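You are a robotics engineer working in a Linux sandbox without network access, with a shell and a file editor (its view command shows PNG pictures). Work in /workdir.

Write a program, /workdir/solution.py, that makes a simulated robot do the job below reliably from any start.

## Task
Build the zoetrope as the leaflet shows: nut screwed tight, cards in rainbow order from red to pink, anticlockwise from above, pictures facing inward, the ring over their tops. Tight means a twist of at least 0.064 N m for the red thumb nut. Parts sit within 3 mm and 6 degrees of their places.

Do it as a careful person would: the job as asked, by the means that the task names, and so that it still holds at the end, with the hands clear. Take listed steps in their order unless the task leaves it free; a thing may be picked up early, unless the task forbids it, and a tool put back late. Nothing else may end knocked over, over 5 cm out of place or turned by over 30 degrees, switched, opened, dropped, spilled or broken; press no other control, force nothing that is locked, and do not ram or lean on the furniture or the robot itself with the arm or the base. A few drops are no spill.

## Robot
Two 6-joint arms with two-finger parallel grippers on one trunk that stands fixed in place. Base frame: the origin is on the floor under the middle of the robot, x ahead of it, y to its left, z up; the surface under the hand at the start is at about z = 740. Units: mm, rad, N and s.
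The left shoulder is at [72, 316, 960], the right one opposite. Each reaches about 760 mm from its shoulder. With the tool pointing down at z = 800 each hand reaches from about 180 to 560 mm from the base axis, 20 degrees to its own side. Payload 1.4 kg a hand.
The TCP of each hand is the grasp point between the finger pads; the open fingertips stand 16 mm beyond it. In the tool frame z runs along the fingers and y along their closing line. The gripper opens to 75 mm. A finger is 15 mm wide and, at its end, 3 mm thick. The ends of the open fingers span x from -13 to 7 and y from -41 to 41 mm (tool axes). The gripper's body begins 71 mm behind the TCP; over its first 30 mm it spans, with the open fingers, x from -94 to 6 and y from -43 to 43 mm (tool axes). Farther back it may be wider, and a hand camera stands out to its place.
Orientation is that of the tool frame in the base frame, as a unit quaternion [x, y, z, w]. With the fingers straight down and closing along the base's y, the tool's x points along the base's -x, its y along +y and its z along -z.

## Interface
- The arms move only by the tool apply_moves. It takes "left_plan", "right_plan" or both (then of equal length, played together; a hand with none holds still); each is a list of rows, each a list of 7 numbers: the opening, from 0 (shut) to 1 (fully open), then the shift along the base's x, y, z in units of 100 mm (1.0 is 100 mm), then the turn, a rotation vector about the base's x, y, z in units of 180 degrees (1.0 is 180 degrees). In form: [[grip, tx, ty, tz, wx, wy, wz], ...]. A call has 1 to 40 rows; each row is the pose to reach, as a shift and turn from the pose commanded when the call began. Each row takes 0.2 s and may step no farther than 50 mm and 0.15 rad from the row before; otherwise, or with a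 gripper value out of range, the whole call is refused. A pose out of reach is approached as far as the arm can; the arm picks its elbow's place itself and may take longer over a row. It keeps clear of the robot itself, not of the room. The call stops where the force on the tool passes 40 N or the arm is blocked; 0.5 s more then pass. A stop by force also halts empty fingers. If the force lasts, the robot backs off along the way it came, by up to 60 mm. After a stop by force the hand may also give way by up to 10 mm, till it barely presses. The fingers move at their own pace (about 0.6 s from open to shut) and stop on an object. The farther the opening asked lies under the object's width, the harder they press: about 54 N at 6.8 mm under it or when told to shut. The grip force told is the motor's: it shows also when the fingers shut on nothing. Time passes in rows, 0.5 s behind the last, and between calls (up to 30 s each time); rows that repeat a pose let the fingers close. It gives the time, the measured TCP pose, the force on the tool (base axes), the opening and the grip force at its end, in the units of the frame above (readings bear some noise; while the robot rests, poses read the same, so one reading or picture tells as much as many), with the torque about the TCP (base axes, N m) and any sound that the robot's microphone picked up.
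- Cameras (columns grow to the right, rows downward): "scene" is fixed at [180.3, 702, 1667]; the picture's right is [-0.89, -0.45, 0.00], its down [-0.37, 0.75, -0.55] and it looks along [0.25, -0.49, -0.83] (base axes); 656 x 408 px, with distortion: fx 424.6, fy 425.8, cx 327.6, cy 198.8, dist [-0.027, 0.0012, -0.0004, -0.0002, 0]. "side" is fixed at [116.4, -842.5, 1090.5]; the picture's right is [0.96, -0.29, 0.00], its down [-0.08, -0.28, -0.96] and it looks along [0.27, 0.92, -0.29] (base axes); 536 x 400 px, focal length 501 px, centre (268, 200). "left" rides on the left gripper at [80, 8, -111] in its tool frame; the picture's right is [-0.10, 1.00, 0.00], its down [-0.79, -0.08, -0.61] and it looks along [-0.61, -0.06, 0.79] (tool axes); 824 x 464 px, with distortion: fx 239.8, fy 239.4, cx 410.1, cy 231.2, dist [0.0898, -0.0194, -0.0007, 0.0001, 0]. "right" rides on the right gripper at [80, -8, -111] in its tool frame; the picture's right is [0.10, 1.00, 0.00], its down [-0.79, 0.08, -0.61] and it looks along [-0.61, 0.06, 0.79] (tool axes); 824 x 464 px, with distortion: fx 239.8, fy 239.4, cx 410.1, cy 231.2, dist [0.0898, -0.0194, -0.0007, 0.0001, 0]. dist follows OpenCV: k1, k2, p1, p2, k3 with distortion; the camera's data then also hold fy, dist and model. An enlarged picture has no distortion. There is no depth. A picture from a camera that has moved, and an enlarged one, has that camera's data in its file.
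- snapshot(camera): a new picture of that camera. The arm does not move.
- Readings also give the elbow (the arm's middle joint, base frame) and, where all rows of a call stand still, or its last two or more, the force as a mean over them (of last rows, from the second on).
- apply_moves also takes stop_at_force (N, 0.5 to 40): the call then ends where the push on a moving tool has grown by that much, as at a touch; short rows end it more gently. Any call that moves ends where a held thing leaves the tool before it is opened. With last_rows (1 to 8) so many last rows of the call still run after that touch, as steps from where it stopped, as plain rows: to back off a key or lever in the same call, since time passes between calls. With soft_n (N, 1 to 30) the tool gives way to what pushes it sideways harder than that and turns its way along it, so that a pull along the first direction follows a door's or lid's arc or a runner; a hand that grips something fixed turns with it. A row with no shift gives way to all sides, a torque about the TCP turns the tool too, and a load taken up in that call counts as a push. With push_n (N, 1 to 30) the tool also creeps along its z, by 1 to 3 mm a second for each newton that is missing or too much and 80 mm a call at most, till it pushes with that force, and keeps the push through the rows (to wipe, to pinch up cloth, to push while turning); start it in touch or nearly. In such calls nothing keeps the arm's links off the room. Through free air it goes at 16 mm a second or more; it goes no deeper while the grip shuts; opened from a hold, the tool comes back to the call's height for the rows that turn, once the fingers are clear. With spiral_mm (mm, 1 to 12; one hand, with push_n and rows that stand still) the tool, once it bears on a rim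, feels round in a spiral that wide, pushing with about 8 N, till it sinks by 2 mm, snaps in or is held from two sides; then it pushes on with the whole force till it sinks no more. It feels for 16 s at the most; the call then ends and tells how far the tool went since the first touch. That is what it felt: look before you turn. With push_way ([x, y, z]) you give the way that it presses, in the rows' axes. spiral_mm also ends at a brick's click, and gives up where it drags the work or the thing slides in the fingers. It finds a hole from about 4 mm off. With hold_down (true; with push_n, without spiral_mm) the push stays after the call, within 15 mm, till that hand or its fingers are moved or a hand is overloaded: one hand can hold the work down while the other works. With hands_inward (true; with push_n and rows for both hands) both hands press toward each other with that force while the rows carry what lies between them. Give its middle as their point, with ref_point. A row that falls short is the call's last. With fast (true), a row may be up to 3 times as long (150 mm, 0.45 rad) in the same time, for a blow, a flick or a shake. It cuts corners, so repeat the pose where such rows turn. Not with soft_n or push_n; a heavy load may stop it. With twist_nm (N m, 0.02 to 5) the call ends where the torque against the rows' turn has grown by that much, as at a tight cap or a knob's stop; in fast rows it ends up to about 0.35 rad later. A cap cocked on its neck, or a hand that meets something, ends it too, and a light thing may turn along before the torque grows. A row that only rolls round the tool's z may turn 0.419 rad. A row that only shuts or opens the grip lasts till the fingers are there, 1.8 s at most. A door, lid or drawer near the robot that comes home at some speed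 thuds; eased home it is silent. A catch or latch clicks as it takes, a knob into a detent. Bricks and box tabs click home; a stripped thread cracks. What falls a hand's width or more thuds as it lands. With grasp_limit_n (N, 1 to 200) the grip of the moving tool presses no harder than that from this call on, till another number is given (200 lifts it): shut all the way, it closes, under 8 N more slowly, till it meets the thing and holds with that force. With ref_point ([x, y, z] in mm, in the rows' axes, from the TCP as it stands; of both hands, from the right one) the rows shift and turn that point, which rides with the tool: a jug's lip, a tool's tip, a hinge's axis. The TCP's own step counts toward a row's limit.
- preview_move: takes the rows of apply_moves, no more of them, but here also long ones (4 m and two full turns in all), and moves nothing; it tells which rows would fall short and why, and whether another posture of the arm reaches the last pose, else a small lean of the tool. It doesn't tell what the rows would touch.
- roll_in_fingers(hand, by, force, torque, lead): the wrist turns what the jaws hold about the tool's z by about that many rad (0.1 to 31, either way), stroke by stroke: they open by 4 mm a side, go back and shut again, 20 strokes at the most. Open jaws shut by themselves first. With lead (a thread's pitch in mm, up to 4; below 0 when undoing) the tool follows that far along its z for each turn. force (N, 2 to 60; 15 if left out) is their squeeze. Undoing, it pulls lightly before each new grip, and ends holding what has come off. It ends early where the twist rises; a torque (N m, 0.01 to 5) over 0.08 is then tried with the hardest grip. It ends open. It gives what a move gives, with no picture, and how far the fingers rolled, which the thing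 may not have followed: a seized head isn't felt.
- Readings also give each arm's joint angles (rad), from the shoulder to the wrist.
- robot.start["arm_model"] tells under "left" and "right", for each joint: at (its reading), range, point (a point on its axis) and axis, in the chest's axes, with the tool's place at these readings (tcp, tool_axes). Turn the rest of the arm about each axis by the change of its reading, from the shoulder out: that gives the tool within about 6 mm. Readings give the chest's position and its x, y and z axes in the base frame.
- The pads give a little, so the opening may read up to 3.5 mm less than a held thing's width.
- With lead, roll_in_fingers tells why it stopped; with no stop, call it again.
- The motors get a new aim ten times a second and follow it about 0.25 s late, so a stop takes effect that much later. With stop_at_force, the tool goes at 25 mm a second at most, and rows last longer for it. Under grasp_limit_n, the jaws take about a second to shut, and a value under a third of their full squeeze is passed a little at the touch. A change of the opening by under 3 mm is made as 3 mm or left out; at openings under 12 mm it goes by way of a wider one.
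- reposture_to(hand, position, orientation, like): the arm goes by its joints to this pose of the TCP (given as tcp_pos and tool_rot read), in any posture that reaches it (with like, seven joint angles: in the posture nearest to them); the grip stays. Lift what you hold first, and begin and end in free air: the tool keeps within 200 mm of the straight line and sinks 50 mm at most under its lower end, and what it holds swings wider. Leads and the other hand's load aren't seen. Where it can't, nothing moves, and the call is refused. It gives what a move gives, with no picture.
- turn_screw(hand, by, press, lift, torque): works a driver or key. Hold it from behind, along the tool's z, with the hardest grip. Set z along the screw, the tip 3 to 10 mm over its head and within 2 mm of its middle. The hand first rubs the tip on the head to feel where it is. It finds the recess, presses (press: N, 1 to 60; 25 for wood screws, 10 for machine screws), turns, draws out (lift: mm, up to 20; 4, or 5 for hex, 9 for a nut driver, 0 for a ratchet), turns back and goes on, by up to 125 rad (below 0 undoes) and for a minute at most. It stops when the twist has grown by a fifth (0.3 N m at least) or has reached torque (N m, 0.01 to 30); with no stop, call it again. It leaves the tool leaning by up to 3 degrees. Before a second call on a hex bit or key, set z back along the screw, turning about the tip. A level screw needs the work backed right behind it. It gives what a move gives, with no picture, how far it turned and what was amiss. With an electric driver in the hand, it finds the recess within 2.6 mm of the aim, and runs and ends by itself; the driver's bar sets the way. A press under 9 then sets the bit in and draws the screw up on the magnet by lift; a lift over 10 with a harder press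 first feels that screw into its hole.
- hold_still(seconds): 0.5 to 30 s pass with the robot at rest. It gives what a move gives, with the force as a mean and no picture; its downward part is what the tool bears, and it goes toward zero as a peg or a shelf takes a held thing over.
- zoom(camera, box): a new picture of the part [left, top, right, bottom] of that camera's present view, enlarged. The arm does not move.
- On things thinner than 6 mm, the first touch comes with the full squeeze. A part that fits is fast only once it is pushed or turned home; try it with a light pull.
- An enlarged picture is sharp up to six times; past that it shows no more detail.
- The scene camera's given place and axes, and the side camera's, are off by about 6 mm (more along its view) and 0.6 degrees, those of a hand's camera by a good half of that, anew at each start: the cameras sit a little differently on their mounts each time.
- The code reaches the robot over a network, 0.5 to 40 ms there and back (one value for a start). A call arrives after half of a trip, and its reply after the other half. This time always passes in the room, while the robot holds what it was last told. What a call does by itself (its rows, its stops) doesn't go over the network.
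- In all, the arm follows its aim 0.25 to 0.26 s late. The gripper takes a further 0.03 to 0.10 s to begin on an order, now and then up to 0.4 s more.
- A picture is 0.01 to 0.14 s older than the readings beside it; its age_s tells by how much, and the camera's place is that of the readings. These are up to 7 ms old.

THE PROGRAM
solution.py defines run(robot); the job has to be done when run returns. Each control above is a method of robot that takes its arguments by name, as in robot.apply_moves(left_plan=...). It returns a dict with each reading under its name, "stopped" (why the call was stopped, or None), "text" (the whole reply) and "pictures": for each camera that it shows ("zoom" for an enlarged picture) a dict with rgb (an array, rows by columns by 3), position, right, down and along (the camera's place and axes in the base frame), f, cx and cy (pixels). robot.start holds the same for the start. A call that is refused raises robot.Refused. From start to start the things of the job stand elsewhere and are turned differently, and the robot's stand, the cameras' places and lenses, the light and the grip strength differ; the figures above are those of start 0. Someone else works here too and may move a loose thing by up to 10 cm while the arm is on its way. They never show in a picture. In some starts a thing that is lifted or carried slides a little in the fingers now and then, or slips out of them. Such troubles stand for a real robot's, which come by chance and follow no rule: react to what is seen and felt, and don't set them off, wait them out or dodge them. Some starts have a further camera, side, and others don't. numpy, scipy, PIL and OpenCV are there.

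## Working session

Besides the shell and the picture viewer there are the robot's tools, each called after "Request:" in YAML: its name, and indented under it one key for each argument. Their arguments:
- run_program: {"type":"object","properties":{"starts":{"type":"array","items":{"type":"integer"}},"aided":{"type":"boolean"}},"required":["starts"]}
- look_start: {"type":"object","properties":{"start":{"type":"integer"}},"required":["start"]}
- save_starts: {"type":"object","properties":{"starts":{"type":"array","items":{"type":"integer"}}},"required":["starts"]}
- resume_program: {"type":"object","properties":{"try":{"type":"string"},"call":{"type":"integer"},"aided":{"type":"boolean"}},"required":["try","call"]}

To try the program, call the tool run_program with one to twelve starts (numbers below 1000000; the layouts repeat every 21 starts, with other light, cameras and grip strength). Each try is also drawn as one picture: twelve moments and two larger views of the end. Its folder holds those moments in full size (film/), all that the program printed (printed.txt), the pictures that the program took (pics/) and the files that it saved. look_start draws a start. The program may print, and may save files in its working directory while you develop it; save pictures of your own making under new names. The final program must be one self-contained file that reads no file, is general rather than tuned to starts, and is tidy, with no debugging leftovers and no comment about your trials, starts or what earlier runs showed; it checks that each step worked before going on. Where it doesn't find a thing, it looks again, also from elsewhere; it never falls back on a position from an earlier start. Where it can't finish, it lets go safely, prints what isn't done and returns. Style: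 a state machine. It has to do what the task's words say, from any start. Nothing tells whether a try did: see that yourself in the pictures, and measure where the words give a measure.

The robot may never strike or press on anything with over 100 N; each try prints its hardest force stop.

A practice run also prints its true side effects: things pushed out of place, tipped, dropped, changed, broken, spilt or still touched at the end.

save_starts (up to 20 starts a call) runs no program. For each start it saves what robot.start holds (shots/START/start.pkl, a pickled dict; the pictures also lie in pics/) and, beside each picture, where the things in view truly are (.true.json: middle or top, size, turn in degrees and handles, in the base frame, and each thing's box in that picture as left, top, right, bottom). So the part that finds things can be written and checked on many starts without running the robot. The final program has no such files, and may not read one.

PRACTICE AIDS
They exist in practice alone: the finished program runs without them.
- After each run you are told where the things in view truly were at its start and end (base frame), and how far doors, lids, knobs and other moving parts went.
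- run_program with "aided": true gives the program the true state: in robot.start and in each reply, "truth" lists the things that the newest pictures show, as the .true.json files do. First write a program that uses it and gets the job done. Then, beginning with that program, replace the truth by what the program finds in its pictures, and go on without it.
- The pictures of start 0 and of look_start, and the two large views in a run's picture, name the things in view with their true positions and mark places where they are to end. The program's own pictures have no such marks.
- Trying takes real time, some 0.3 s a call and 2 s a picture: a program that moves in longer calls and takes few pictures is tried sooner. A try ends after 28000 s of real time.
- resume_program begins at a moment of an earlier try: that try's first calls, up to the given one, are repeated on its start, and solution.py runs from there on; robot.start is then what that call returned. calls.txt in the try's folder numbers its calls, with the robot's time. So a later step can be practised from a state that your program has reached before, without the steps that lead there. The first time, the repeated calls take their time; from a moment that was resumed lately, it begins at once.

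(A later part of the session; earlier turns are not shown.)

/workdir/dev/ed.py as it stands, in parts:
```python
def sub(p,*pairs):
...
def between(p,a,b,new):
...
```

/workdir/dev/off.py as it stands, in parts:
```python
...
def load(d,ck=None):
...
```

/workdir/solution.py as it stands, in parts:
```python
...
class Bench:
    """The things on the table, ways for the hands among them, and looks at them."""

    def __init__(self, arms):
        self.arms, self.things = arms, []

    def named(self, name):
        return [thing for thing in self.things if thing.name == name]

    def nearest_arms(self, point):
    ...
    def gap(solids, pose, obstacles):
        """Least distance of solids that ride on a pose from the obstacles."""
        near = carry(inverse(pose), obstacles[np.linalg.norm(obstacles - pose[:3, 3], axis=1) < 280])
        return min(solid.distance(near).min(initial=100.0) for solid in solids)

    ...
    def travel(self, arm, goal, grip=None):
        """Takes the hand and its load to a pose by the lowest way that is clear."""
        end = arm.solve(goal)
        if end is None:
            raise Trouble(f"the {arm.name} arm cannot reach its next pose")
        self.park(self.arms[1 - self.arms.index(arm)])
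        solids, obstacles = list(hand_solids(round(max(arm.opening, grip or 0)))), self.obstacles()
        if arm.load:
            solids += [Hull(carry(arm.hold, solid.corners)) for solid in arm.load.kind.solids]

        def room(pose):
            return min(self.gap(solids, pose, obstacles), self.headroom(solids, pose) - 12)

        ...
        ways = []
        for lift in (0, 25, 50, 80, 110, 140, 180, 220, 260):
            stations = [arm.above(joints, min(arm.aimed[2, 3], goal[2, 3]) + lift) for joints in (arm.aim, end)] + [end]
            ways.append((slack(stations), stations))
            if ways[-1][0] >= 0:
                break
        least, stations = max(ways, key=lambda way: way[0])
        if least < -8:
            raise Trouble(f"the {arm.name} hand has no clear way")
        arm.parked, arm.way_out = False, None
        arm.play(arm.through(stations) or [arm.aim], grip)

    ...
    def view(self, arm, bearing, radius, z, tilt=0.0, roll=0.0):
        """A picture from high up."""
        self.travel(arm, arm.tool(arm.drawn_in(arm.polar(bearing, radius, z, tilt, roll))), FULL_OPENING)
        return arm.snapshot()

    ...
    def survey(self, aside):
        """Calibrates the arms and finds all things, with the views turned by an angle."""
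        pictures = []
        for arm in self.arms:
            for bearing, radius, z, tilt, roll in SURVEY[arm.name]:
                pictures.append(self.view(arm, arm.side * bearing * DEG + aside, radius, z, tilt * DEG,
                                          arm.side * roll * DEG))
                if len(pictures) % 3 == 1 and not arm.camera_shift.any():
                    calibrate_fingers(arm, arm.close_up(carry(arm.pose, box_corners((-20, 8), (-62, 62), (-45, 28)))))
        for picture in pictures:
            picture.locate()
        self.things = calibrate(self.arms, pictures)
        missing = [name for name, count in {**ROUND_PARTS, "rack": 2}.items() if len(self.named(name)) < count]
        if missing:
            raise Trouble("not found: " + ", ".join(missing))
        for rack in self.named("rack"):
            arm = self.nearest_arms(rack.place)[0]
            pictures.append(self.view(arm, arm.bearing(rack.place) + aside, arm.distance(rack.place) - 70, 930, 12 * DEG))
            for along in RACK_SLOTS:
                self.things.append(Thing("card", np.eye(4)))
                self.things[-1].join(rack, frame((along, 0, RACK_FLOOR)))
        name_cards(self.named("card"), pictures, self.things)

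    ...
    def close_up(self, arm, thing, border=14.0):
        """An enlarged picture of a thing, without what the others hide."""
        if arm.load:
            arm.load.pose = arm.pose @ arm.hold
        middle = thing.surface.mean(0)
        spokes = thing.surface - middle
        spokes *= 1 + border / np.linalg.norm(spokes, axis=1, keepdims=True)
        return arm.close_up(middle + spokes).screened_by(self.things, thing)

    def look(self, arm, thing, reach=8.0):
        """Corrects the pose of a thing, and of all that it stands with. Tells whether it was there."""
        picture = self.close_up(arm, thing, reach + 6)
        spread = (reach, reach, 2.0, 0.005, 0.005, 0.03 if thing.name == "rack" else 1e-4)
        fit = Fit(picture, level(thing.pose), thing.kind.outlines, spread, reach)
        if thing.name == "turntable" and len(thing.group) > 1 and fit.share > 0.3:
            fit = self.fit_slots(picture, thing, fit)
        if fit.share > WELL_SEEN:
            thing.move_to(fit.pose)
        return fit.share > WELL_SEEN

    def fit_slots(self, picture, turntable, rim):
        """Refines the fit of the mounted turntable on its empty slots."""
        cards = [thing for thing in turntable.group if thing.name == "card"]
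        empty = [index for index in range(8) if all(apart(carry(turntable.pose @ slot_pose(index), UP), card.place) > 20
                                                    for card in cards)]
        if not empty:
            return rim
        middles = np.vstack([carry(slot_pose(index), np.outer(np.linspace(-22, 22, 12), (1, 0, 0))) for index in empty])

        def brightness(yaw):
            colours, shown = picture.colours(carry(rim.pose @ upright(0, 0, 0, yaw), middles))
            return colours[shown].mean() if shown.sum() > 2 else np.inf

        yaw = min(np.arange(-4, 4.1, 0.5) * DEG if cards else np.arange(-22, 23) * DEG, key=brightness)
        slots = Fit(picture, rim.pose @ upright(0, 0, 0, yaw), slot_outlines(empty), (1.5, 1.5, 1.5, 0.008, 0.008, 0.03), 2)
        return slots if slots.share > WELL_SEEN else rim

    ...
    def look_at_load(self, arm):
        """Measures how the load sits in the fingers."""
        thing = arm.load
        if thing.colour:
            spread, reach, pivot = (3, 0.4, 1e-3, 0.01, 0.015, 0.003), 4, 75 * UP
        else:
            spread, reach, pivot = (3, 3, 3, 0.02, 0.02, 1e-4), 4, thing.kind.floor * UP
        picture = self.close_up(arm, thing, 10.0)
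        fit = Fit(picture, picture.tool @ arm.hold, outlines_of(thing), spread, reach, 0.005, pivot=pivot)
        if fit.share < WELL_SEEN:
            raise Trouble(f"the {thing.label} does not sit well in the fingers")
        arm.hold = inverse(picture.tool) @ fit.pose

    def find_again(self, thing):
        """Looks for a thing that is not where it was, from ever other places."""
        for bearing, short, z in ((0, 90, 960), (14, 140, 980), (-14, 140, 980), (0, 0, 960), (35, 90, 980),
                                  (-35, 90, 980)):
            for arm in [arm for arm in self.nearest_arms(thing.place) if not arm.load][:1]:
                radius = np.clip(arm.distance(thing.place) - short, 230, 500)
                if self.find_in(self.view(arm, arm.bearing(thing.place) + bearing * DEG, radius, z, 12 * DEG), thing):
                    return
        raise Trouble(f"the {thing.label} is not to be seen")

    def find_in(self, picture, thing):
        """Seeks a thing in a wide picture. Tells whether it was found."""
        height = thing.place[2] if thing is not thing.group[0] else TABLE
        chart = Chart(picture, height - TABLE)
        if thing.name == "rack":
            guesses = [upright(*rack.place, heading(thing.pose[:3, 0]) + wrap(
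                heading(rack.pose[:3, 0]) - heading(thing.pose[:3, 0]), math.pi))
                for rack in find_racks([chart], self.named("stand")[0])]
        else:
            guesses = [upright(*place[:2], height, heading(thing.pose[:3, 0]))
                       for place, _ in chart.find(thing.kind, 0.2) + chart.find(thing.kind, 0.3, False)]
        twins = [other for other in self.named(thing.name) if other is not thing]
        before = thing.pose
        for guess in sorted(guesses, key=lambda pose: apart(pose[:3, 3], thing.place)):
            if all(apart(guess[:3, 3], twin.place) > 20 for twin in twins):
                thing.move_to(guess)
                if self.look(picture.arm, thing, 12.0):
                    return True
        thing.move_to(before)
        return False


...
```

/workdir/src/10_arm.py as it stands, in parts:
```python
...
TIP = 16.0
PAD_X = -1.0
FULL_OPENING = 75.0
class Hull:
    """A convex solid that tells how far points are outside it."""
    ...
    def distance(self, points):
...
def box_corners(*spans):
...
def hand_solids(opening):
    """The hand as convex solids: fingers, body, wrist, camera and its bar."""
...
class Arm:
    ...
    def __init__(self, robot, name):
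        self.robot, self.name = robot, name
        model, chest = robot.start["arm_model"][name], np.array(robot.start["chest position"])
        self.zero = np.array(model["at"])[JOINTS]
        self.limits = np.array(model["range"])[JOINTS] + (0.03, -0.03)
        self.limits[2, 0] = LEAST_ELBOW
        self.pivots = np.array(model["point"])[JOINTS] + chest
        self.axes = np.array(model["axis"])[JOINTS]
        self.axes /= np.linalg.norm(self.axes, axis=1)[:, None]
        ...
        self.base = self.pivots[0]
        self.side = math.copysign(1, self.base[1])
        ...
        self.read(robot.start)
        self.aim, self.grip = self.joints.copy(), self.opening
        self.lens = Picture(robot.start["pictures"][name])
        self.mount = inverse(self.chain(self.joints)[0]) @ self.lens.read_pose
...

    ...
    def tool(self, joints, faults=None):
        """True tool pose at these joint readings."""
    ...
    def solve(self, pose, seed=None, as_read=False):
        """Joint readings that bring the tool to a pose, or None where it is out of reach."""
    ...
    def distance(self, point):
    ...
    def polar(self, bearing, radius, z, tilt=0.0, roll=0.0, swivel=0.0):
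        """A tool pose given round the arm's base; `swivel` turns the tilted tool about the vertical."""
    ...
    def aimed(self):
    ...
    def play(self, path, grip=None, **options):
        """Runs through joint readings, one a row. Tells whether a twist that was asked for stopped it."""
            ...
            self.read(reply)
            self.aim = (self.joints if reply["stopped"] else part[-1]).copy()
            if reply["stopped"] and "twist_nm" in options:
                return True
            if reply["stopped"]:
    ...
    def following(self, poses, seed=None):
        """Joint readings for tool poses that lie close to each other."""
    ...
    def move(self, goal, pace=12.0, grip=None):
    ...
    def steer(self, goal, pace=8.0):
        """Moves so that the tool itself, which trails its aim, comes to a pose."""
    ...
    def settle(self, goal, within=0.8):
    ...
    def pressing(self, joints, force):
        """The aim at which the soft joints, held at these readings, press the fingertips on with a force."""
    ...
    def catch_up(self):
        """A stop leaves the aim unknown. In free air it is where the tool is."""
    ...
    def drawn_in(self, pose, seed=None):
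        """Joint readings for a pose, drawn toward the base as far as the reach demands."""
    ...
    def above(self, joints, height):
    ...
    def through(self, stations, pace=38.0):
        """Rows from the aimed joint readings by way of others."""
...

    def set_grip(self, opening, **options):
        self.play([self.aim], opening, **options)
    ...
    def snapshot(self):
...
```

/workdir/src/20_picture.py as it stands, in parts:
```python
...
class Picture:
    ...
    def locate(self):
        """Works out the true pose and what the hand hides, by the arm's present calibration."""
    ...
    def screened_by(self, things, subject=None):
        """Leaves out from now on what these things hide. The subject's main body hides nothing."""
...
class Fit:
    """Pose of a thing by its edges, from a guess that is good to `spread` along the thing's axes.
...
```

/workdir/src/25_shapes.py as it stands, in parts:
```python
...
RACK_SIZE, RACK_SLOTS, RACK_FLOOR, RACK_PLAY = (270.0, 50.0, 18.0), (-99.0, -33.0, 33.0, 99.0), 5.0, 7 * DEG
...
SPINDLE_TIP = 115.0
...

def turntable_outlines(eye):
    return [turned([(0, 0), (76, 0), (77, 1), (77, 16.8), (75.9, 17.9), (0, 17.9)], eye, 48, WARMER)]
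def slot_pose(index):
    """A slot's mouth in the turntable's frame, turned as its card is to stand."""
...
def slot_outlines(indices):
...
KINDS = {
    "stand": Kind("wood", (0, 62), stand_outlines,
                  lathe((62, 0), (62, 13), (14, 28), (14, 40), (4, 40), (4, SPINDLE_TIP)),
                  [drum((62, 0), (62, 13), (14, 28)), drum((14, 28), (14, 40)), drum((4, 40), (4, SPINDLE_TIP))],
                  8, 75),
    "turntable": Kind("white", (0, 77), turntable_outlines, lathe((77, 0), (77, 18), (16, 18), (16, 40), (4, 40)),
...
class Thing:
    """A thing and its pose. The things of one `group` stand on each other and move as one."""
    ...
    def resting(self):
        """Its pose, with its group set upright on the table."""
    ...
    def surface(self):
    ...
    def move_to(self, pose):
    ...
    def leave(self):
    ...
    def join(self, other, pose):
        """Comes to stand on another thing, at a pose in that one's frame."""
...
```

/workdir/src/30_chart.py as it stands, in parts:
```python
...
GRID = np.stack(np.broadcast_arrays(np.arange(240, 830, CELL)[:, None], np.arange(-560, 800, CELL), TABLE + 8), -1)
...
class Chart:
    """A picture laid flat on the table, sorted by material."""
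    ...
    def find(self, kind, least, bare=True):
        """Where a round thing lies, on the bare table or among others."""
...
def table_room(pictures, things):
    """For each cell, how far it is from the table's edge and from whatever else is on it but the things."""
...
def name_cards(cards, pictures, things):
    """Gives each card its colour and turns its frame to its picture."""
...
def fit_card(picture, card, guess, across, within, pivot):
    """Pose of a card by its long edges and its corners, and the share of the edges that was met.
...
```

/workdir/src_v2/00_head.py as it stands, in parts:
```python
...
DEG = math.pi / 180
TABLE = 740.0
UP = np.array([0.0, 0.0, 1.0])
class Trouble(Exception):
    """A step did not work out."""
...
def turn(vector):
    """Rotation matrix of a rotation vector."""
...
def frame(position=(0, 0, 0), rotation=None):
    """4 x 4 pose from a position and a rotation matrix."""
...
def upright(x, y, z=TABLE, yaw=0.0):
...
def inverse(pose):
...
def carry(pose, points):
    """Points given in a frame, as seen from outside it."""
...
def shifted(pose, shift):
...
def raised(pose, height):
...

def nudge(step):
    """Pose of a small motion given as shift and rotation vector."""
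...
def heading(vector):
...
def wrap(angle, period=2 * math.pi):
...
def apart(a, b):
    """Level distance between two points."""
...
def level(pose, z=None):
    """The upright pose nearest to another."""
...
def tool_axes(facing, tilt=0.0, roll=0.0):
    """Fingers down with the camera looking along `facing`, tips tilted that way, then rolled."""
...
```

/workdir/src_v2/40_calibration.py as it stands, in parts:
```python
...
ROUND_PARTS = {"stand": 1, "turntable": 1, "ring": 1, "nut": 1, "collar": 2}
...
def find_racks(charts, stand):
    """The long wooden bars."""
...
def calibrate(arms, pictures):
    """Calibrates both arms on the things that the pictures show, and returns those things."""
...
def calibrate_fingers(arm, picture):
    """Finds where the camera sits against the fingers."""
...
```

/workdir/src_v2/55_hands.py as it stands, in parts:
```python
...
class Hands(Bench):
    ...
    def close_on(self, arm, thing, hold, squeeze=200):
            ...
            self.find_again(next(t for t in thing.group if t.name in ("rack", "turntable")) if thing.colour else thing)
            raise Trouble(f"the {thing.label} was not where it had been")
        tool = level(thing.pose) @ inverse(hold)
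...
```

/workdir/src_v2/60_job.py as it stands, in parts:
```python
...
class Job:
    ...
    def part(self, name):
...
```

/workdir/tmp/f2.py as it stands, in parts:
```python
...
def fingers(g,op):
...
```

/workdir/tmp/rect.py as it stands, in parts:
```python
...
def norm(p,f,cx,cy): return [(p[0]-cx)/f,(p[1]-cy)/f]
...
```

```bash
cd /workdir && grep -h "enter_slot ->" runs/031_*/trace.txt | awk '{print $4}' | sort | uniq -c; sed -n 1,60p runs/032_start9/trace.txt | cut -c1-170 | grep -v "^    " | head -50; cat tmp/h4.py | head -60
```

```text
      5 0.0
     29 1.0
   [4] fit calibrate_fingers finger step [ 4.76 -0.09 -7.23] [-0. -0.  0.] share 0.75 at [ 4.76 -0.09 -7.23]
   [24] fit calibrate_fingers finger step [-3.67  0.19  4.17] [-0.  0.  0.] share 0.94 at [-3.67  0.19  4.17]
== checkpoint 41 t=70 next: place_stand (cpu 9)
 [41 t=70] bring(collar)
 [41 t=70] pick(left, collar, tilt0)
   [43] fit look collar step [ 1.85 -0.48  0.89] [0.01 0.08 0.  ] share 1.00 at [364.53  41.72 740.89]
   [call 45] STOPPED stopped in row 5 (left hand): the force on the tool passed its limit at 44 N (the readings are from after the stop); the commanded pose is now the me
!! TROUBLE at call 45
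place_stand: the left arm was stopped: stopped in row 5 (left hand): the force on the tool passed its limit at 44 N (the readings are from after the stop); the commanded 
 [47 t=80] bring(collar)
 [47 t=80] pick(left, collar, tilt0)
   [49] fit look collar step [-0.25  1.   -0.83] [0.02 0.09 0.  ] share 1.00 at [364.28  42.73 740.06]
   [call 51] STOPPED stopped in row 5 (left hand): the force on the tool passed its limit at 45 N (the readings are from after the stop); the commanded pose is now the me
!! TROUBLE at call 51
place_stand: the left arm was stopped: stopped in row 5 (left hand): the force on the tool passed its limit at 45 N (the readings are from after the stop); the commanded 
 [53 t=85] bring(collar)
 [53 t=85] pick(left, collar, tilt0)
   [55] fit look collar step [-0.17  0.58 -0.34] [0.07 0.04 0.  ] share 1.00 at [364.11  43.3  739.71]
   [call 57] STOPPED stopped in row 5 (left hand): the force on the tool passed its limit at 52 N (the readings are from after the stop); the commanded pose is now the me
!! TROUBLE at call 57
place_stand: the left arm was stopped: stopped in row 5 (left hand): the force on the tool passed its limit at 52 N (the readings are from after the stop); the commanded 
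 [59 t=91] bring(collar)
 [59 t=91] pick(left, collar, tilt0)
   [61] fit look collar step [-0.33  0.6  -0.3 ] [-0.02  0.13  0.  ] share 1.00 at [363.78  43.9  739.41]
   [call 63] STOPPED stopped in row 5 (left hand): the force on the tool passed its limit at 46 N (the readings are from after the stop); the commanded pose is now the me
!! TROUBLE at call 63
place_stand: the left arm was stopped: stopped in row 5 (left hand): the force on the tool passed its limit at 46 N (the readings are from after the stop); the commanded 
 [65 t=97] bring(collar)
 [65 t=97] pick(left, collar, tilt0)
   [67] fit look collar step [-0.37  0.7   0.31] [0.03 0.06 0.  ] share 1.00 at [363.42  44.6  739.72]
   [call 69] STOPPED stopped in row 5 (left hand): the force on the tool passed its limit at 47 N (the readings are from after the stop); the commanded pose is now the me
!! TROUBLE at call 69
place_stand: the left arm was stopped: stopped in row 5 (left hand): the force on the tool passed its limit at 47 N (the readings are from after the stop); the commanded 
 [71 t=102] bring(collar)
 [71 t=102] pick(left, collar, tilt0)
   [73] fit look collar step [ 0.21  0.58 -0.  ] [0.01 0.08 0.  ] share 1.00 at [363.63  45.18 739.72]
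   [call 75] STOPPED stopped in row 5 (left hand): the force on the tool passed its limit at 48 N (the readings are from after the stop); the commanded pose is now the me
!! TROUBLE at call 75
place_stand: the left arm was stopped: stopped in row 5 (left hand): the force on the tool passed its limit at 48 N (the readings are from after the stop); the commanded 
Not done: the step 'place_stand' and those after it.
import sys,re; sys.path.insert(0,'/workdir/dev')
from off import *
D=pickle.load(open('tmp/held.pkl','rb'))
class C: pass
want=[('1','yellow',1),('1','yellow',2),('1','pink',1),('1','red',1),('6','red',3),('6','red',4),('2','green',2),('2','green',3),('10','green',1),('10','green',2),('5','green',1),('5','green',2),('8','yellow',1)]
ims=[]
for d in D:
    if (d['run'].split('start')[1],d['col'],d['k']) not in want: continue
    p=Picture.__new__(Picture); p.__dict__.update(d['pic']); p.image=p.image.astype(np.float32); p.screens=[]; p.blind=[]
    p.pose=d['cam']
    for corners in finger_corners(p.opening) + [body_corners(p.opening)]:
        seen = carry(inverse(d['cam']), corners); p.blind.append(Hull(seen[:, :2] / seen[:, 2:]))
    c=C(); c.colour=d['col']
    nom=inverse(pinch(np.array([0,0,65.]),0,d['tilt']*DEG))
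    pose,share=max((fit_card(p,c,nom@upright(0,0,0,f),(0.4,0.01,0.003),(4,4,0.06),75*UP) for f in(0,math.pi)),key=lambda r:r[1])
    im=overlay(p,[(pose,card_outlines(card_change(c.colour)))],2,None,1.5,0.005,0)
    sg=card_corners(p,pose,card_change(c.colour))
    for u in sg.targets: 
        u=(u*2+1).astype(int); cv2.line(im,(u[0]-30,u[1]),(u[0],u[1]),(255,0,255),1)
    u=int(p.pixel_of(carry(pose,85*UP))[0]*2)
    im=im[:,u-70:u+70].copy(); cv2.putText(im,d['run'][-1]+d['col'][:3]+str(d['k']),(2,14),0,0.6,(0,0,0),2)
    ims.append(im)
tile(ims,16)
```

```bash
cd /workdir && ls runs/032_start9/ runs/032_start9/film; python3 dev/calls.py 032_start9 40 46 | cut -c1-200
```

```text
runs/032_start9/:
calls.pkl
calls.txt
ck_0041.pkl
film
film.png
pics
printed.txt
solution.py
trace.txt

runs/032_start9/film:
00_0s.png
01_13s.png
02_20s.png
03_34s.png
04_40s.png
05_52s.png
06_66s.png
07_81s.png
08_86s.png
09_98s.png
10_104s.png
11_114s.png
40 l 7 t70.2 cmd [160.6   6.9  -0.6] [-0.  -0.1 -0.7] pos [496.2, 328.1, 928.3] q [-3.6 39.1 63.  67.9 90.1 -0.8] o 75.0 F [-6.2, -0.2, -1.6] 
42 l 15 t74.6 cmd [-135.8 -276.9 -139.3] [  3.1  11.7 -43.1] pos [361.3, 50.1, 791.4] q [39.5 47.6 81.5 52.7 89.4 -0.9] o 47.8 F [0.0, -0.2, 4.9] 
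44 l 1 t75.9 cmd [ 1.5  0.5 -1.6] [ 0.1 -0.  -0.1] pos [361.8, 50.3, 790.6] q [39.4 47.6 81.7 52.4 89.3 -1. ] o 40.0 F [-5.3, 3.5, 7.7] 
45 l 5 t77.8 cmd [  0.6   0.2 -28.8] [0.2 0.  0. ] pos [360.7, 49.8, 790.3] q [39.4 47.7 81.5 52.7 88.8 -1.2] o 39.9 F [-1.9, 1.6, 10.6] stopped in row 5 (left hand): the force on the tool passed i
46 l 1 t78.7 cmd [0. 0. 0.] [0. 0. 0.] pos [361.7, 50.7, 790.0] q [39.2 47.5 81.9 52.1 89.  -1. ] o 51.9 F [-2.7, 2.5, 9.0] 
```

```bash
cd /workdir
cat > src/50_bench.py <<'EOF'
# ---------------------------------------------------------------- moving and looking among the things

# Views of the survey: bearing from the arm's base toward its own side, radius, height, tilt, roll.
SURVEY = {
    "left": [(28, 360, 1000, 5, 0), (12, 450, 930, 0, -90), (0, 450, 950, 10, 0), (0, 330, 1000, 0, 0),
             (-30, 400, 925, 0, 85), (-28, 450, 950, 10, 20), (-38, 330, 990, 0, 0), (-48, 430, 930, 0, -40),
             (-22, 440, 925, 0, -80)],
    "right": [(5, 330, 1000, 0, 0), (-5, 440, 925, 0, 85), (-12, 450, 950, 10, 0), (-32, 330, 990, 0, 0),
              (-42, 470, 950, 15, -10), (-48, 430, 930, 0, -40), (-22, 440, 925, 0, -80)],
}
WELL_SEEN = 0.5
# At this height over the table, a hand or its load clears whatever may have been put in its way.
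CRUISING_HEIGHT = SPINDLE_TIP + 10


class Bench:
    """The things on the table, ways for the hands among them, and looks at them."""

    def __init__(self, arms):
        self.arms, self.things, self.room = arms, [], None

    def named(self, name):
        return [thing for thing in self.things if thing.name == name]

    def nearest_arms(self, point):
        return sorted(self.arms, key=lambda arm: arm.distance(point))

    def holder(self, thing):
        return next((arm for arm in self.arms if arm.load in thing.group), None)

    def obstacles(self, skip=()):
        return np.vstack([np.zeros((1, 3))] + [thing.surface for thing in self.things
                                               if thing not in skip and not self.holder(thing)])

    def places(self, room):
        """Places on the table that have this much of it all round them."""
        return GRID[::4, ::4][self.room[::4, ::4] > room] - 8 * UP

    # -- ways

    @staticmethod
    def gap(solids, pose, obstacles):
        """Least distance of solids that ride on a pose from the obstacles."""
        near = carry(inverse(pose), obstacles[np.linalg.norm(obstacles - pose[:3, 3], axis=1) < 280])
        return min(solid.distance(near).min(initial=100.0) for solid in solids)

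    @staticmethod
    def headroom(solids, pose):
        return min(carry(pose, solid.corners)[:, 2].min() for solid in solids) - TABLE

    def travel(self, arm, goal, grip=None):
        """Takes the hand and its load to a pose by the lowest way that is clear."""
        end = arm.solve(goal)
        if end is None:
            raise Trouble(f"the {arm.name} arm cannot reach its next pose")
        self.park(self.arms[1 - self.arms.index(arm)])
        solids, obstacles = list(hand_solids(round(max(arm.opening, grip or 0)))), self.obstacles()
        if arm.load:
            solids += [Hull(carry(arm.hold, solid.corners)) for solid in arm.load.kind.solids]

        def room(pose):
            return min(self.gap(solids, pose, obstacles), self.headroom(solids, pose) - 12)

        def slack(stations):
            poses = [arm.tool(joints) for joints in arm.through(stations, 14)]
            return min((room(pose) - min(18, *(gap + 0.15 * apart(pose[:3, 3], at) for at, gap in ends))
                        for pose in poses), default=0)

        ends, ways = [(pose[:3, 3], room(pose) - 2) for pose in (arm.aimed, goal)], []
        far = apart(arm.aimed[:3, 3], goal[:3, 3]) > 60
        heights = [pose[2, 3] + far * max(0, CRUISING_HEIGHT - self.headroom(solids, pose)) for pose in (arm.aimed, goal)]
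        for lift in (0, 25, 50, 80, 110, 140, 180, 220):
            stations = [arm.above(joints, max(height, min(heights) + lift))
                        for joints, height in zip((arm.aim, end), heights)] + [end]
            ways.append((slack(stations), stations))
            if ways[-1][0] >= 0:
                break
        least, stations = max(ways, key=lambda way: way[0])
        if least < -8:
            raise Trouble(f"the {arm.name} hand has no clear way")
        arm.parked, arm.way_out = False, None
        if far and self.headroom(solids, goal) < 60:
            arm.go_through(stations[:2], grip)
            self.glance(arm, goal[:3, 3])
            stations = stations[2:]
        arm.go_through(stations, grip)

    def park(self, arm):
        if not arm.parked:
            arm.go_through([arm.above(arm.aim, 990), arm.drawn_in(arm.polar(arm.side * 45 * DEG, 300, 990))])
            arm.parked, arm.way_out = True, None

    def view(self, arm, bearing, radius, z, tilt=0.0, roll=0.0):
        """A picture from high up."""
        self.travel(arm, arm.tool(arm.drawn_in(arm.polar(bearing, radius, z, tilt, roll))), FULL_OPENING)
        return arm.snapshot()

    # -- the survey

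    def survey(self, aside):
        """Calibrates the arms and finds the table and all things on it, with the views turned by an angle."""
        pictures = []
        for arm in self.arms:
            for bearing, radius, z, tilt, roll in SURVEY[arm.name]:
                pictures.append(self.view(arm, arm.side * bearing * DEG + aside, radius, z, tilt * DEG,
                                          arm.side * roll * DEG))
                if len(pictures) % 3 == 1 and not arm.camera_shift.any():
                    calibrate_fingers(arm, arm.close_up(carry(arm.pose, box_corners((-20, 8), (-62, 62), (-45, 28)))))
        for picture in pictures:
            picture.locate()
        self.things = calibrate(self.arms, pictures)
        missing = [name for name, count in {**ROUND_PARTS, "rack": 2}.items() if len(self.named(name)) < count]
        if missing:
            raise Trouble("not found: " + ", ".join(missing))
        room = table_room(pictures, self.things)
        for rack in self.named("rack"):
            arm = self.nearest_arms(rack.place)[0]
            pictures.append(self.view(arm, arm.bearing(rack.place) + aside, arm.distance(rack.place) - 70, 930, 12 * DEG))
            for along in RACK_SLOTS:
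                self.things.append(Thing("card", np.eye(4)))
                self.things[-1].join(rack, frame((along, 0, RACK_FLOOR)))
        name_cards(self.named("card"), pictures, self.things)
        self.room = room

    # -- looks

    def close_up(self, arm, thing, border=14.0):
        """An enlarged picture of a thing, without what the others hide."""
        if arm.load:
            arm.load.move_to(arm.pose @ arm.hold)
        middle = thing.surface.mean(0)
        spokes = thing.surface - middle
        spokes *= 1 + border / np.linalg.norm(spokes, axis=1, keepdims=True)
        return arm.close_up(middle + spokes).screened_by(self.things, thing)

    def look(self, arm, thing, reach=8.0):
        """Corrects the pose of a thing, and of all that it stands with. Tells whether it was there."""
        picture = self.close_up(arm, thing, reach + 6)
        spread = (reach, reach, 2.0, 0.005, 0.005, 0.03 if thing.name == "rack" else 1e-4)
        fit = Fit(picture, thing.resting, thing.kind.outlines, spread, reach)
        if thing.name == "turntable" and len(thing.group) > 1 and fit.share > 0.3:
            fit = self.fit_slots(picture, thing, fit)
        if fit.share > WELL_SEEN:
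            thing.move_to(fit.pose)
        return fit.share > WELL_SEEN

    @staticmethod
    def fit_slots(picture, turntable, rim):
        """Refines the fit of the mounted turntable on its empty slots."""
        cards = [thing for thing in turntable.group if thing.colour]
        empty = [index for index in range(8)
                 if all(apart(carry(turntable.pose @ slot_pose(index), UP), card.place) > 20 for card in cards)]
        if not empty:
            return rim
        middles = np.vstack([carry(slot_pose(index), np.outer(np.linspace(-22, 22, 12), (1, 0, 0))) for index in empty])

        def brightness(yaw):
            colours, shown = picture.colours(carry(rim.pose @ upright(0, 0, 0, yaw), middles))
            return colours[shown].mean() if shown.sum() > 2 else np.inf

        yaw = min(np.arange(-6, 6.1, 0.5) * DEG if cards else np.arange(-22, 23) * DEG, key=brightness)
        slots = Fit(picture, rim.pose @ upright(0, 0, 0, yaw), slot_outlines(empty), (1.5, 1.5, 1.5, 0.008, 0.008, 0.03), 2)
        return slots if slots.share > WELL_SEEN else rim

    def standing_card(self, arm, card, across, within):
        """The pose in which a card is seen to stand, leaning either way in its slot, or None."""
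        picture = self.close_up(arm, card)
        for tip in (0, RACK_PLAY, -RACK_PLAY):
            pose, share = fit_card(picture, card, level(card.pose) @ tipped(7 * UP, tip), across, within, 7 * UP)
            if share > WELL_SEEN:
                return pose
        return None

    def look_at_load(self, arm):
        """Measures how the load sits in the fingers."""
        thing, picture = arm.load, self.close_up(arm, arm.load, 10.0)
        guess, pivot = picture.tool @ arm.hold, (thing.kind.floor + 6) * UP
        if thing.colour:
            pose, share = fit_card(picture, thing, guess, (0.4, 0.01, 0.003), (3, 3, 0.05), pivot)
        else:
            fit = Fit(picture, guess, thing.kind.outlines, (3, 3, 3, 0.02, 0.05, 1e-4), 5, 0.005, pivot=pivot)
            pose, share = fit.pose, fit.share
        if share < WELL_SEEN:
            raise Trouble(f"the {thing.label} does not sit well in the fingers")
        arm.hold = inverse(picture.tool) @ pose

    # -- things that are not where they were

    def glance(self, arm, place):
        """Makes sure that no part has come to lie near a place unseen."""
        chart = Chart(arm.snapshot())
        for name in ROUND_PARTS:
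            loose = [thing for thing in self.named(name) if thing is thing.group[0] and not self.holder(thing)]
            for spot, _ in chart.find(KINDS[name], 0.55) if loose else ():
                if apart(spot, place) < 220 and all(apart(spot, thing.place) > 18 + thing.kind.outer / 5
                                                    for thing in self.named(name)):
                    thing = min(loose, key=lambda thing: apart(thing.place, spot))
                    before = thing.place
                    if self.found_at(arm, thing, upright(*spot[:2])) and apart(before, thing.place) > 10:
                        raise Trouble(f"the {thing.label} has been moved")

    def found_at(self, arm, thing, pose):
        before = thing.pose
        thing.move_to(pose)
        if self.look(arm, thing, 12.0):
            return True
        thing.move_to(before)
        return False

    def find_in(self, picture, thing):
        """Seeks a thing in a wide picture. Tells whether it was found."""
        height, yaw = thing.resting[2, 3], heading(thing.pose[:3, 0])
        chart = Chart(picture, height - TABLE)
        if thing.name == "rack":
            guesses = [upright(*rack.place, yaw + wrap(heading(rack.pose[:3, 0]) - yaw, math.pi))
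                       for rack in find_racks([chart], self.named("stand")[0])]
        else:
            guesses = [upright(*place[:2], height, yaw)
                       for place, _ in chart.find(thing.kind, 0.2) + chart.find(thing.kind, 0.3, False)]
        twins = [other for other in self.named(thing.name) if other is not thing]
        return any(self.found_at(picture.arm, thing, guess)
                   for guess in [thing.resting] + sorted(guesses, key=lambda pose: apart(pose[:3, 3], thing.place))
                   if all(apart(guess[:3, 3], twin.place) > 20 or twin in thing.group for twin in twins))

    def free_arm(self, point):
        return next(arm for arm in self.nearest_arms(point) if not arm.load)

    def find_again(self, thing):
        """Looks for a thing from ever other places."""
        arm = self.free_arm(thing.place)
        for bearing, short, z in ((0, 90, 960), (14, 140, 980), (-14, 140, 980), (0, 0, 960), (35, 90, 980),
                                  (-35, 90, 980)):
            radius = np.clip(arm.distance(thing.place) - short, 230, 500)
            if self.find_in(self.view(arm, arm.bearing(thing.place) + bearing * DEG, radius, z, 12 * DEG), thing):
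                return
        raise Trouble(f"the {thing.label} is not to be seen")

    def confirm(self, arm, thing):
        """Looks at a thing. If it is not there, it is sought, and what was planned is given up."""
        if not self.look(arm, thing):
            if not self.find_in(arm.snapshot(), thing):
                self.find_again(thing)
            raise Trouble(f"the {thing.label} was not where it had been")
EOF
python3 - <<'EOF'
import sys; sys.path.insert(0,'/workdir/dev')
from ed import *
sub('src/10_arm.py','''    def set_grip(self, opening, **options):''','''    def go_through(self, stations, grip=None):
        """Moves through free air by way of joint readings."""
        self.play(self.through(stations) or [self.aim], grip)
        self.catch_up()

    def set_grip(self, opening, **options):''')
sub('src/00_head.py','''def nudge(step):''','''def tipped(point, angle):
    """A turn about the line along x through a point."""
    return frame(point, turn((angle, 0, 0))) @ frame(-np.asarray(point))


def nudge(step):''')
EOF
grep -n "catch_up" -A6 src/10_arm.py | head -12; cat dev/ed.py
```

```text
263:    def catch_up(self):
264-        """A stop leaves the aim unknown. In free air it is where the tool is."""
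265-        step = difference(self.aimed, self.pose)
266-        if np.linalg.norm(step[:3]) > 4 or np.linalg.norm(step[3:]) > 1.5 * DEG:
267-            self.aim = self.joints.copy()
268-
269-    @property
--
301:        self.catch_up()
302-
303-    def set_grip(self, opening, **options):
304-        self.play([self.aim], opening, **options)
def sub(p,*pairs):
    p='/workdir/'+p
    s=open(p).read()
    for a,b in zip(pairs[::2],pairs[1::2]):
        assert s.count(a)==1,(p,a,s.count(a))
        s=s.replace(a,b)
    open(p,'w').write(s)
def between(p,a,b,new):
    p='/workdir/'+p
    s=open(p).read(); assert s.count(a)==1,(a,s.count(a)); i=s.index(a); j=s.index(b,i+len(a)) if b else len(s)
    open(p,'w').write(s[:i]+new+s[j:])
```

```bash
cd /workdir && python3 - <<'EOF'
import sys; sys.path.insert(0,'/workdir/dev')
from ed import *
between('src/10_arm.py','    def catch_up(self):','    @property\n    def held_up','')
sub('src/10_arm.py','''        """Moves through free air by way of joint readings."""
        self.play(self.through(stations) or [self.aim], grip)
        self.catch_up()
''','''        """Moves through free air by way of joint readings. There, an aim that a stop has left unsure shows again."""
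        self.play(self.through(stations) or [self.aim], grip)
        if self.unsure:
            self.aim, self.unsure = self.joints.copy(), False
''',
'''        self.aim, self.grip = self.joints.copy(), self.opening
''','''        self.aim, self.grip, self.unsure = self.joints.copy(), self.opening, False
''',
'''            self.aim = (self.joints if reply["stopped"] else part[-1]).copy()
''','''            self.aim = (self.joints if reply["stopped"] else part[-1]).copy()
            self.unsure |= bool(reply["stopped"])
''')
EOF
cat > src/55_hands.py <<'EOF'
# ---------------------------------------------------------------- taking, setting down and dragging

ALL_TILTS = (0, 10, 20, 30, 38, 44, 52, 60)
SWIVELS = (0, 20, -20, 40, -40, 60, -60, 80, -80, 100, -100)
CARD_LEANS = (0, 6, 11, 16, 21, 26, 31, 36)
# Radius and height of the far edge by which a part is dragged, the part's weight, and the table's friction.
DRAG_EDGES = {"collar": (10.4, 11.7, 0.4), "nut": (13.0, 13.5, 0.2), "turntable": (15.6, 39.6, 3.5)}
FRICTION = 0.35


def pinch(point, facing, tilt):
    """The tool pose whose pads close on an upright line, with the fingertips down at a point of it."""
    rotation = tool_axes(facing, tilt)
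    middle = rotation @ (PAD_X, 0, TIP - 6)
    lowest = (box_corners((-7.1, 5.5), (0,), (TIP,)) @ rotation.T)[:, 2].min()
    return frame(point - np.array([middle[0], middle[1], lowest]), rotation)


def pinches(arm, thing, pose, tilts):
    """Tool poses that take a thing standing at a pose, the plainest first."""
    point, bearing = carry(pose, thing.kind.floor * UP), arm.bearing(pose[:3, 3])
    if thing.colour:
        return [pinch(point, heading(pose[:3, 0]) + back, tilt * DEG) for tilt in tilts for back in (0, math.pi)]
    options = [(bearing + swivel * DEG, tilt * DEG) for tilt, swivel in
               sorted(itertools.product(tilts, SWIVELS), key=lambda option: option[0] + abs(option[1]) / 5)]
    if thing.name == "ring":
        return [pinch(carry(upright(*point, facing), (-5.5, side * 69, 0)), facing, tilt)
                for facing, tilt in options for side in (-1, 1)]
    return [pinch(point, facing, tilt) for facing, tilt in options]


def backed(tool, thing):
    """A tool pose round a thing, drawn back along the fingers until they are well over it."""
    return tool @ frame(-max(28.0, thing.kind.height - thing.kind.floor + 16) / -tool[2, 2] * UP)


def span(thing):
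    """The opening with which the fingers go round a thing."""
    return thing.kind.width + 18


class Grasp:
    """A way for an arm to take a thing. `hold` is the thing's pose in the tool.

    A card that is too far for an upright hand is first tipped toward the arm by `lean`.
    Beyond the play in its slot, the rack rocks with it and settles as the card comes out.
    """

    def __init__(self, arm, thing, hold, lean=0.0):
        self.arm, self.thing, self.hold, self.lean = arm, thing, hold, lean
        self.opening = span(thing) + 24 * math.tan(lean)

    def stations(self, pose):
        """The tool's poses over a thing that stands at a pose, round it, shut on it, and lifted with it."""
        toward, play = np.sign(carry(inverse(pose), self.arm.base)[1]), min(self.lean, RACK_PLAY)
        held = (level(pose) @ tipped((0, toward * RACK_SIZE[1] / 2, -RACK_FLOOR), toward * (play - self.lean))
                @ tipped(7 * UP, -toward * play))
        shut, middle = held @ inverse(self.hold), (self.thing.kind.floor + 10) * UP
        round_it = shifted(shut, carry(pose, middle) - carry(held, middle))
        return backed(round_it, self.thing), round_it, shut, shifted(shut, 25 * held[:3, 2])


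class Hands(Bench):
    """What the hands do with the things."""

    # -- choosing

    def workable(self, arm, poses, opening, obstacles):
        """Whether the hand reaches these poses and is clear of everything. An empty hand plans with more to spare."""
        reach, roll, headroom, gap = (2, 1 * DEG, -3, 1) if arm.load else (9, 6 * DEG, 2, 5)
        solids, joints = hand_solids(round(opening)), None
        if any(self.headroom(solids, pose) < headroom for pose in poses):
            return False
        for pose in poses:
            outward = (pose[:3, 3] - arm.base) * (1, 1, 0) / arm.distance(pose[:3, 3])
            joints = arm.solve(shifted(pose, reach * outward), joints)
            if joints is None or abs(joints[5]) > arm.limits[5, 1] - roll:
                return False
        return all(self.gap(solids, pose, obstacles) > gap for pose in poses)

    def grasps(self, arm, thing, pose, tilts, obstacles, leans=(0,)):
        """The workable ways to take a thing that stands at a pose, each with the least lean that it needs."""
        if arm.distance(pose[:3, 3]) < 740 + thing.kind.inner:
            for tool in pinches(arm, thing, pose, tilts):
                for lean in leans:
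                    grasp = Grasp(arm, thing, inverse(tool) @ pose, lean * DEG)
                    if self.workable(arm, grasp.stations(pose), grasp.opening, obstacles):
                        yield grasp
                        break

    def setting(self, arm, thing, hold, place, lift, obstacles):
        """A pose at a place in which the arm can set a thing down from a height, or None."""
        facing = heading(-inverse(hold)[:3, 0])
        for swivel in SWIVELS:
            pose = upright(*place, arm.bearing(place) + swivel * DEG - facing)
            tool = pose @ inverse(hold)
            if self.workable(arm, (raised(tool, lift), tool), span(thing), obstacles):
                return pose
        return None

    def distinct_grasps(self, arms, thing, pose, tilts, obstacles):
        """Of the grasps that hold a round thing alike, the plainest."""
        for arm in arms:
            known = []
            for grasp in self.grasps(arm, thing, pose, tilts, obstacles):
                key = np.r_[grasp.hold[:3, 2], grasp.hold[1, 3] / 100]
                if all(np.linalg.norm(key - other) > 0.05 for other in known):
                    known.append(key)
                    yield grasp

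    def reaching(self, grasps, place, lift, obstacles):
        """The first of the grasps with which the thing can be set down at a place, or None."""
        return next((grasp for grasp in grasps
                     if self.setting(grasp.arm, grasp.thing, grasp.hold, place, lift, obstacles) is not None), None)

    @staticmethod
    def elbow_room(thing, place, obstacles):
        """How far a round thing at a place is from the obstacles."""
        return np.linalg.norm(obstacles[:, :2] - place[:2], axis=1).min() - thing.kind.outer

    # -- taking and setting down

    def close_on(self, grasp, squeeze=200):
        """Goes to a thing, looks at it and shuts the fingers on it. Returns the pose that would lift it."""
        arm, thing, pose = grasp.arm, grasp.thing, grasp.thing.pose
        self.travel(arm, grasp.stations(pose)[0], grasp.opening + 8)
        if thing.colour:
            pose = self.standing_card(arm, thing, (4, 0.04, 0.025), (4, 2.5, 0.008))
            if pose is None:
                self.find_again(next(base for base in thing.group if base.name in ("rack", "turntable")))
                raise Trouble(f"the {thing.label} was not where it had been")
        else:
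            self.confirm(arm, thing)
            pose = thing.pose
        arm.way_out, round_it, shut, lifted = grasp.stations(pose)
        arm.grip = grasp.opening
        arm.steer(arm.way_out)
        arm.steer(round_it)
        if arm.held_up > 6:
            raise Trouble(f"the fingers came down on something at the {thing.label}")
        arm.settle(round_it)
        if math.dist(round_it[:3, 3], shut[:3, 3]) > 1:
            arm.steer(shut, 4.0)
            arm.set_grip(0, grasp_limit_n=15)
        arm.set_grip(0, grasp_limit_n=squeeze)
        self.check_width(arm, thing)
        return lifted

    @staticmethod
    def check_width(arm, thing):
        if not max(1.2, thing.kind.width - 5) < arm.opening < thing.kind.width + 3:
            raise Trouble(f"the {thing.label} is not between the fingers")

    def pick(self, grasp):
        arm, thing = grasp.arm, grasp.thing
        arm.way_out = self.close_on(grasp)
        thing.leave()
        arm.load, arm.hold = thing, grasp.hold
        if not thing.colour:
            arm.hold = inverse(arm.pose) @ upright(*thing.place, heading(-arm.pose[:3, 0]))
            arm.hold[1, 3] = grasp.hold[1, 3]
        arm.steer(arm.way_out, 4.0)
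        self.check_width(arm, thing)
        self.look_at_load(arm)

    @staticmethod
    def release(arm):
        """Opens the fingers and draws them back."""
        thing, arm.load = arm.load, None
        thing.move_to(level(arm.pose @ arm.hold))
        arm.way_out = backed(arm.pose, thing)
        arm.set_grip(span(thing) - 4)
        arm.move(arm.way_out)

    def put(self, arm, place):
        """Sets the load down on the table."""
        thing = arm.load
        pose = self.setting(arm, thing, arm.hold, place, 20, self.obstacles())
        if pose is None:
            raise Trouble(f"the {thing.label} cannot be set down")
        self.travel(arm, raised(pose, 20) @ inverse(arm.hold))
        self.look_at_load(arm)
        arm.way_out = arm.aimed
        arm.steer(raised(pose, -2) @ inverse(arm.hold), 5.0)
        self.release(arm)
        thing.move_to(thing.resting)
        if not thing.colour:
            self.confirm(arm, thing)

    # -- dragging

    def hook(self, arm, thing, shift, obstacles):
        """The tool's pose, from the thing's place, for dragging it with a finger's back on its far edge, or None."""
        radius, height, _ = DRAG_EDGES[thing.name]
        edge = thing.resting[:3, 3] - radius * shift / np.linalg.norm(shift) + height * UP
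        shares = np.linspace(0, 1, 2 + int(np.linalg.norm(shift) / 15))
        if all(self.elbow_room(thing, thing.place + share * shift, obstacles) > 6 for share in shares[1:]):
            for tilt, roll in itertools.product((50, 55, 60), (90, -90)):
                rotation = tool_axes(heading(-shift), tilt * DEG, roll * DEG)
                tool = frame(edge - rotation @ (-3.5, -4.4 * np.sign(rotation[2, 1]), TIP - 9), rotation)
                poses = [shifted(tool, share * shift) for share in shares]
                if self.workable(arm, poses + [raised(poses[0], 22), raised(poses[-1], 22)], 4, obstacles):
                    return shifted(tool, -thing.resting[:3, 3])
        return None

    def drag(self, arm, thing, hook, shift):
        """Draws a thing over the table toward the arm."""
        self.travel(arm, raised(shifted(hook, thing.place), 22), 0)
        self.confirm(arm, thing)
        tool, arm.way_out = shifted(hook, thing.place), arm.aimed
        arm.steer(raised(tool, 3))
        arm.settle(raised(tool, 1.5))
        path = arm.following(shifted(tool, share * shift) for share in np.linspace(0, 1, 2 + int(np.linalg.norm(shift) / 4)))
        weight, ramp = DRAG_EDGES[thing.name][2], np.linspace(0.25, 1, 4)
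        press = 1.5 + 0.6 * weight
        force = FRICTION * (weight + press) * shift / np.linalg.norm(shift) - press * UP
        arm.way_out = raised(shifted(tool, shift), 22)
        arm.play([arm.pressing(path[0], share * force) for share in ramp] + [arm.pressing(j, force) for j in path]
                 + [arm.pressing(path[-1], share * force) for share in ramp[::-1]] + path[-1:])
        arm.move(arm.way_out)
        thing.move_to(shifted(thing.pose, shift))
        if not self.look(arm, thing, 12.0):
            self.find_again(thing)
EOF
```

```text
(no output)
```

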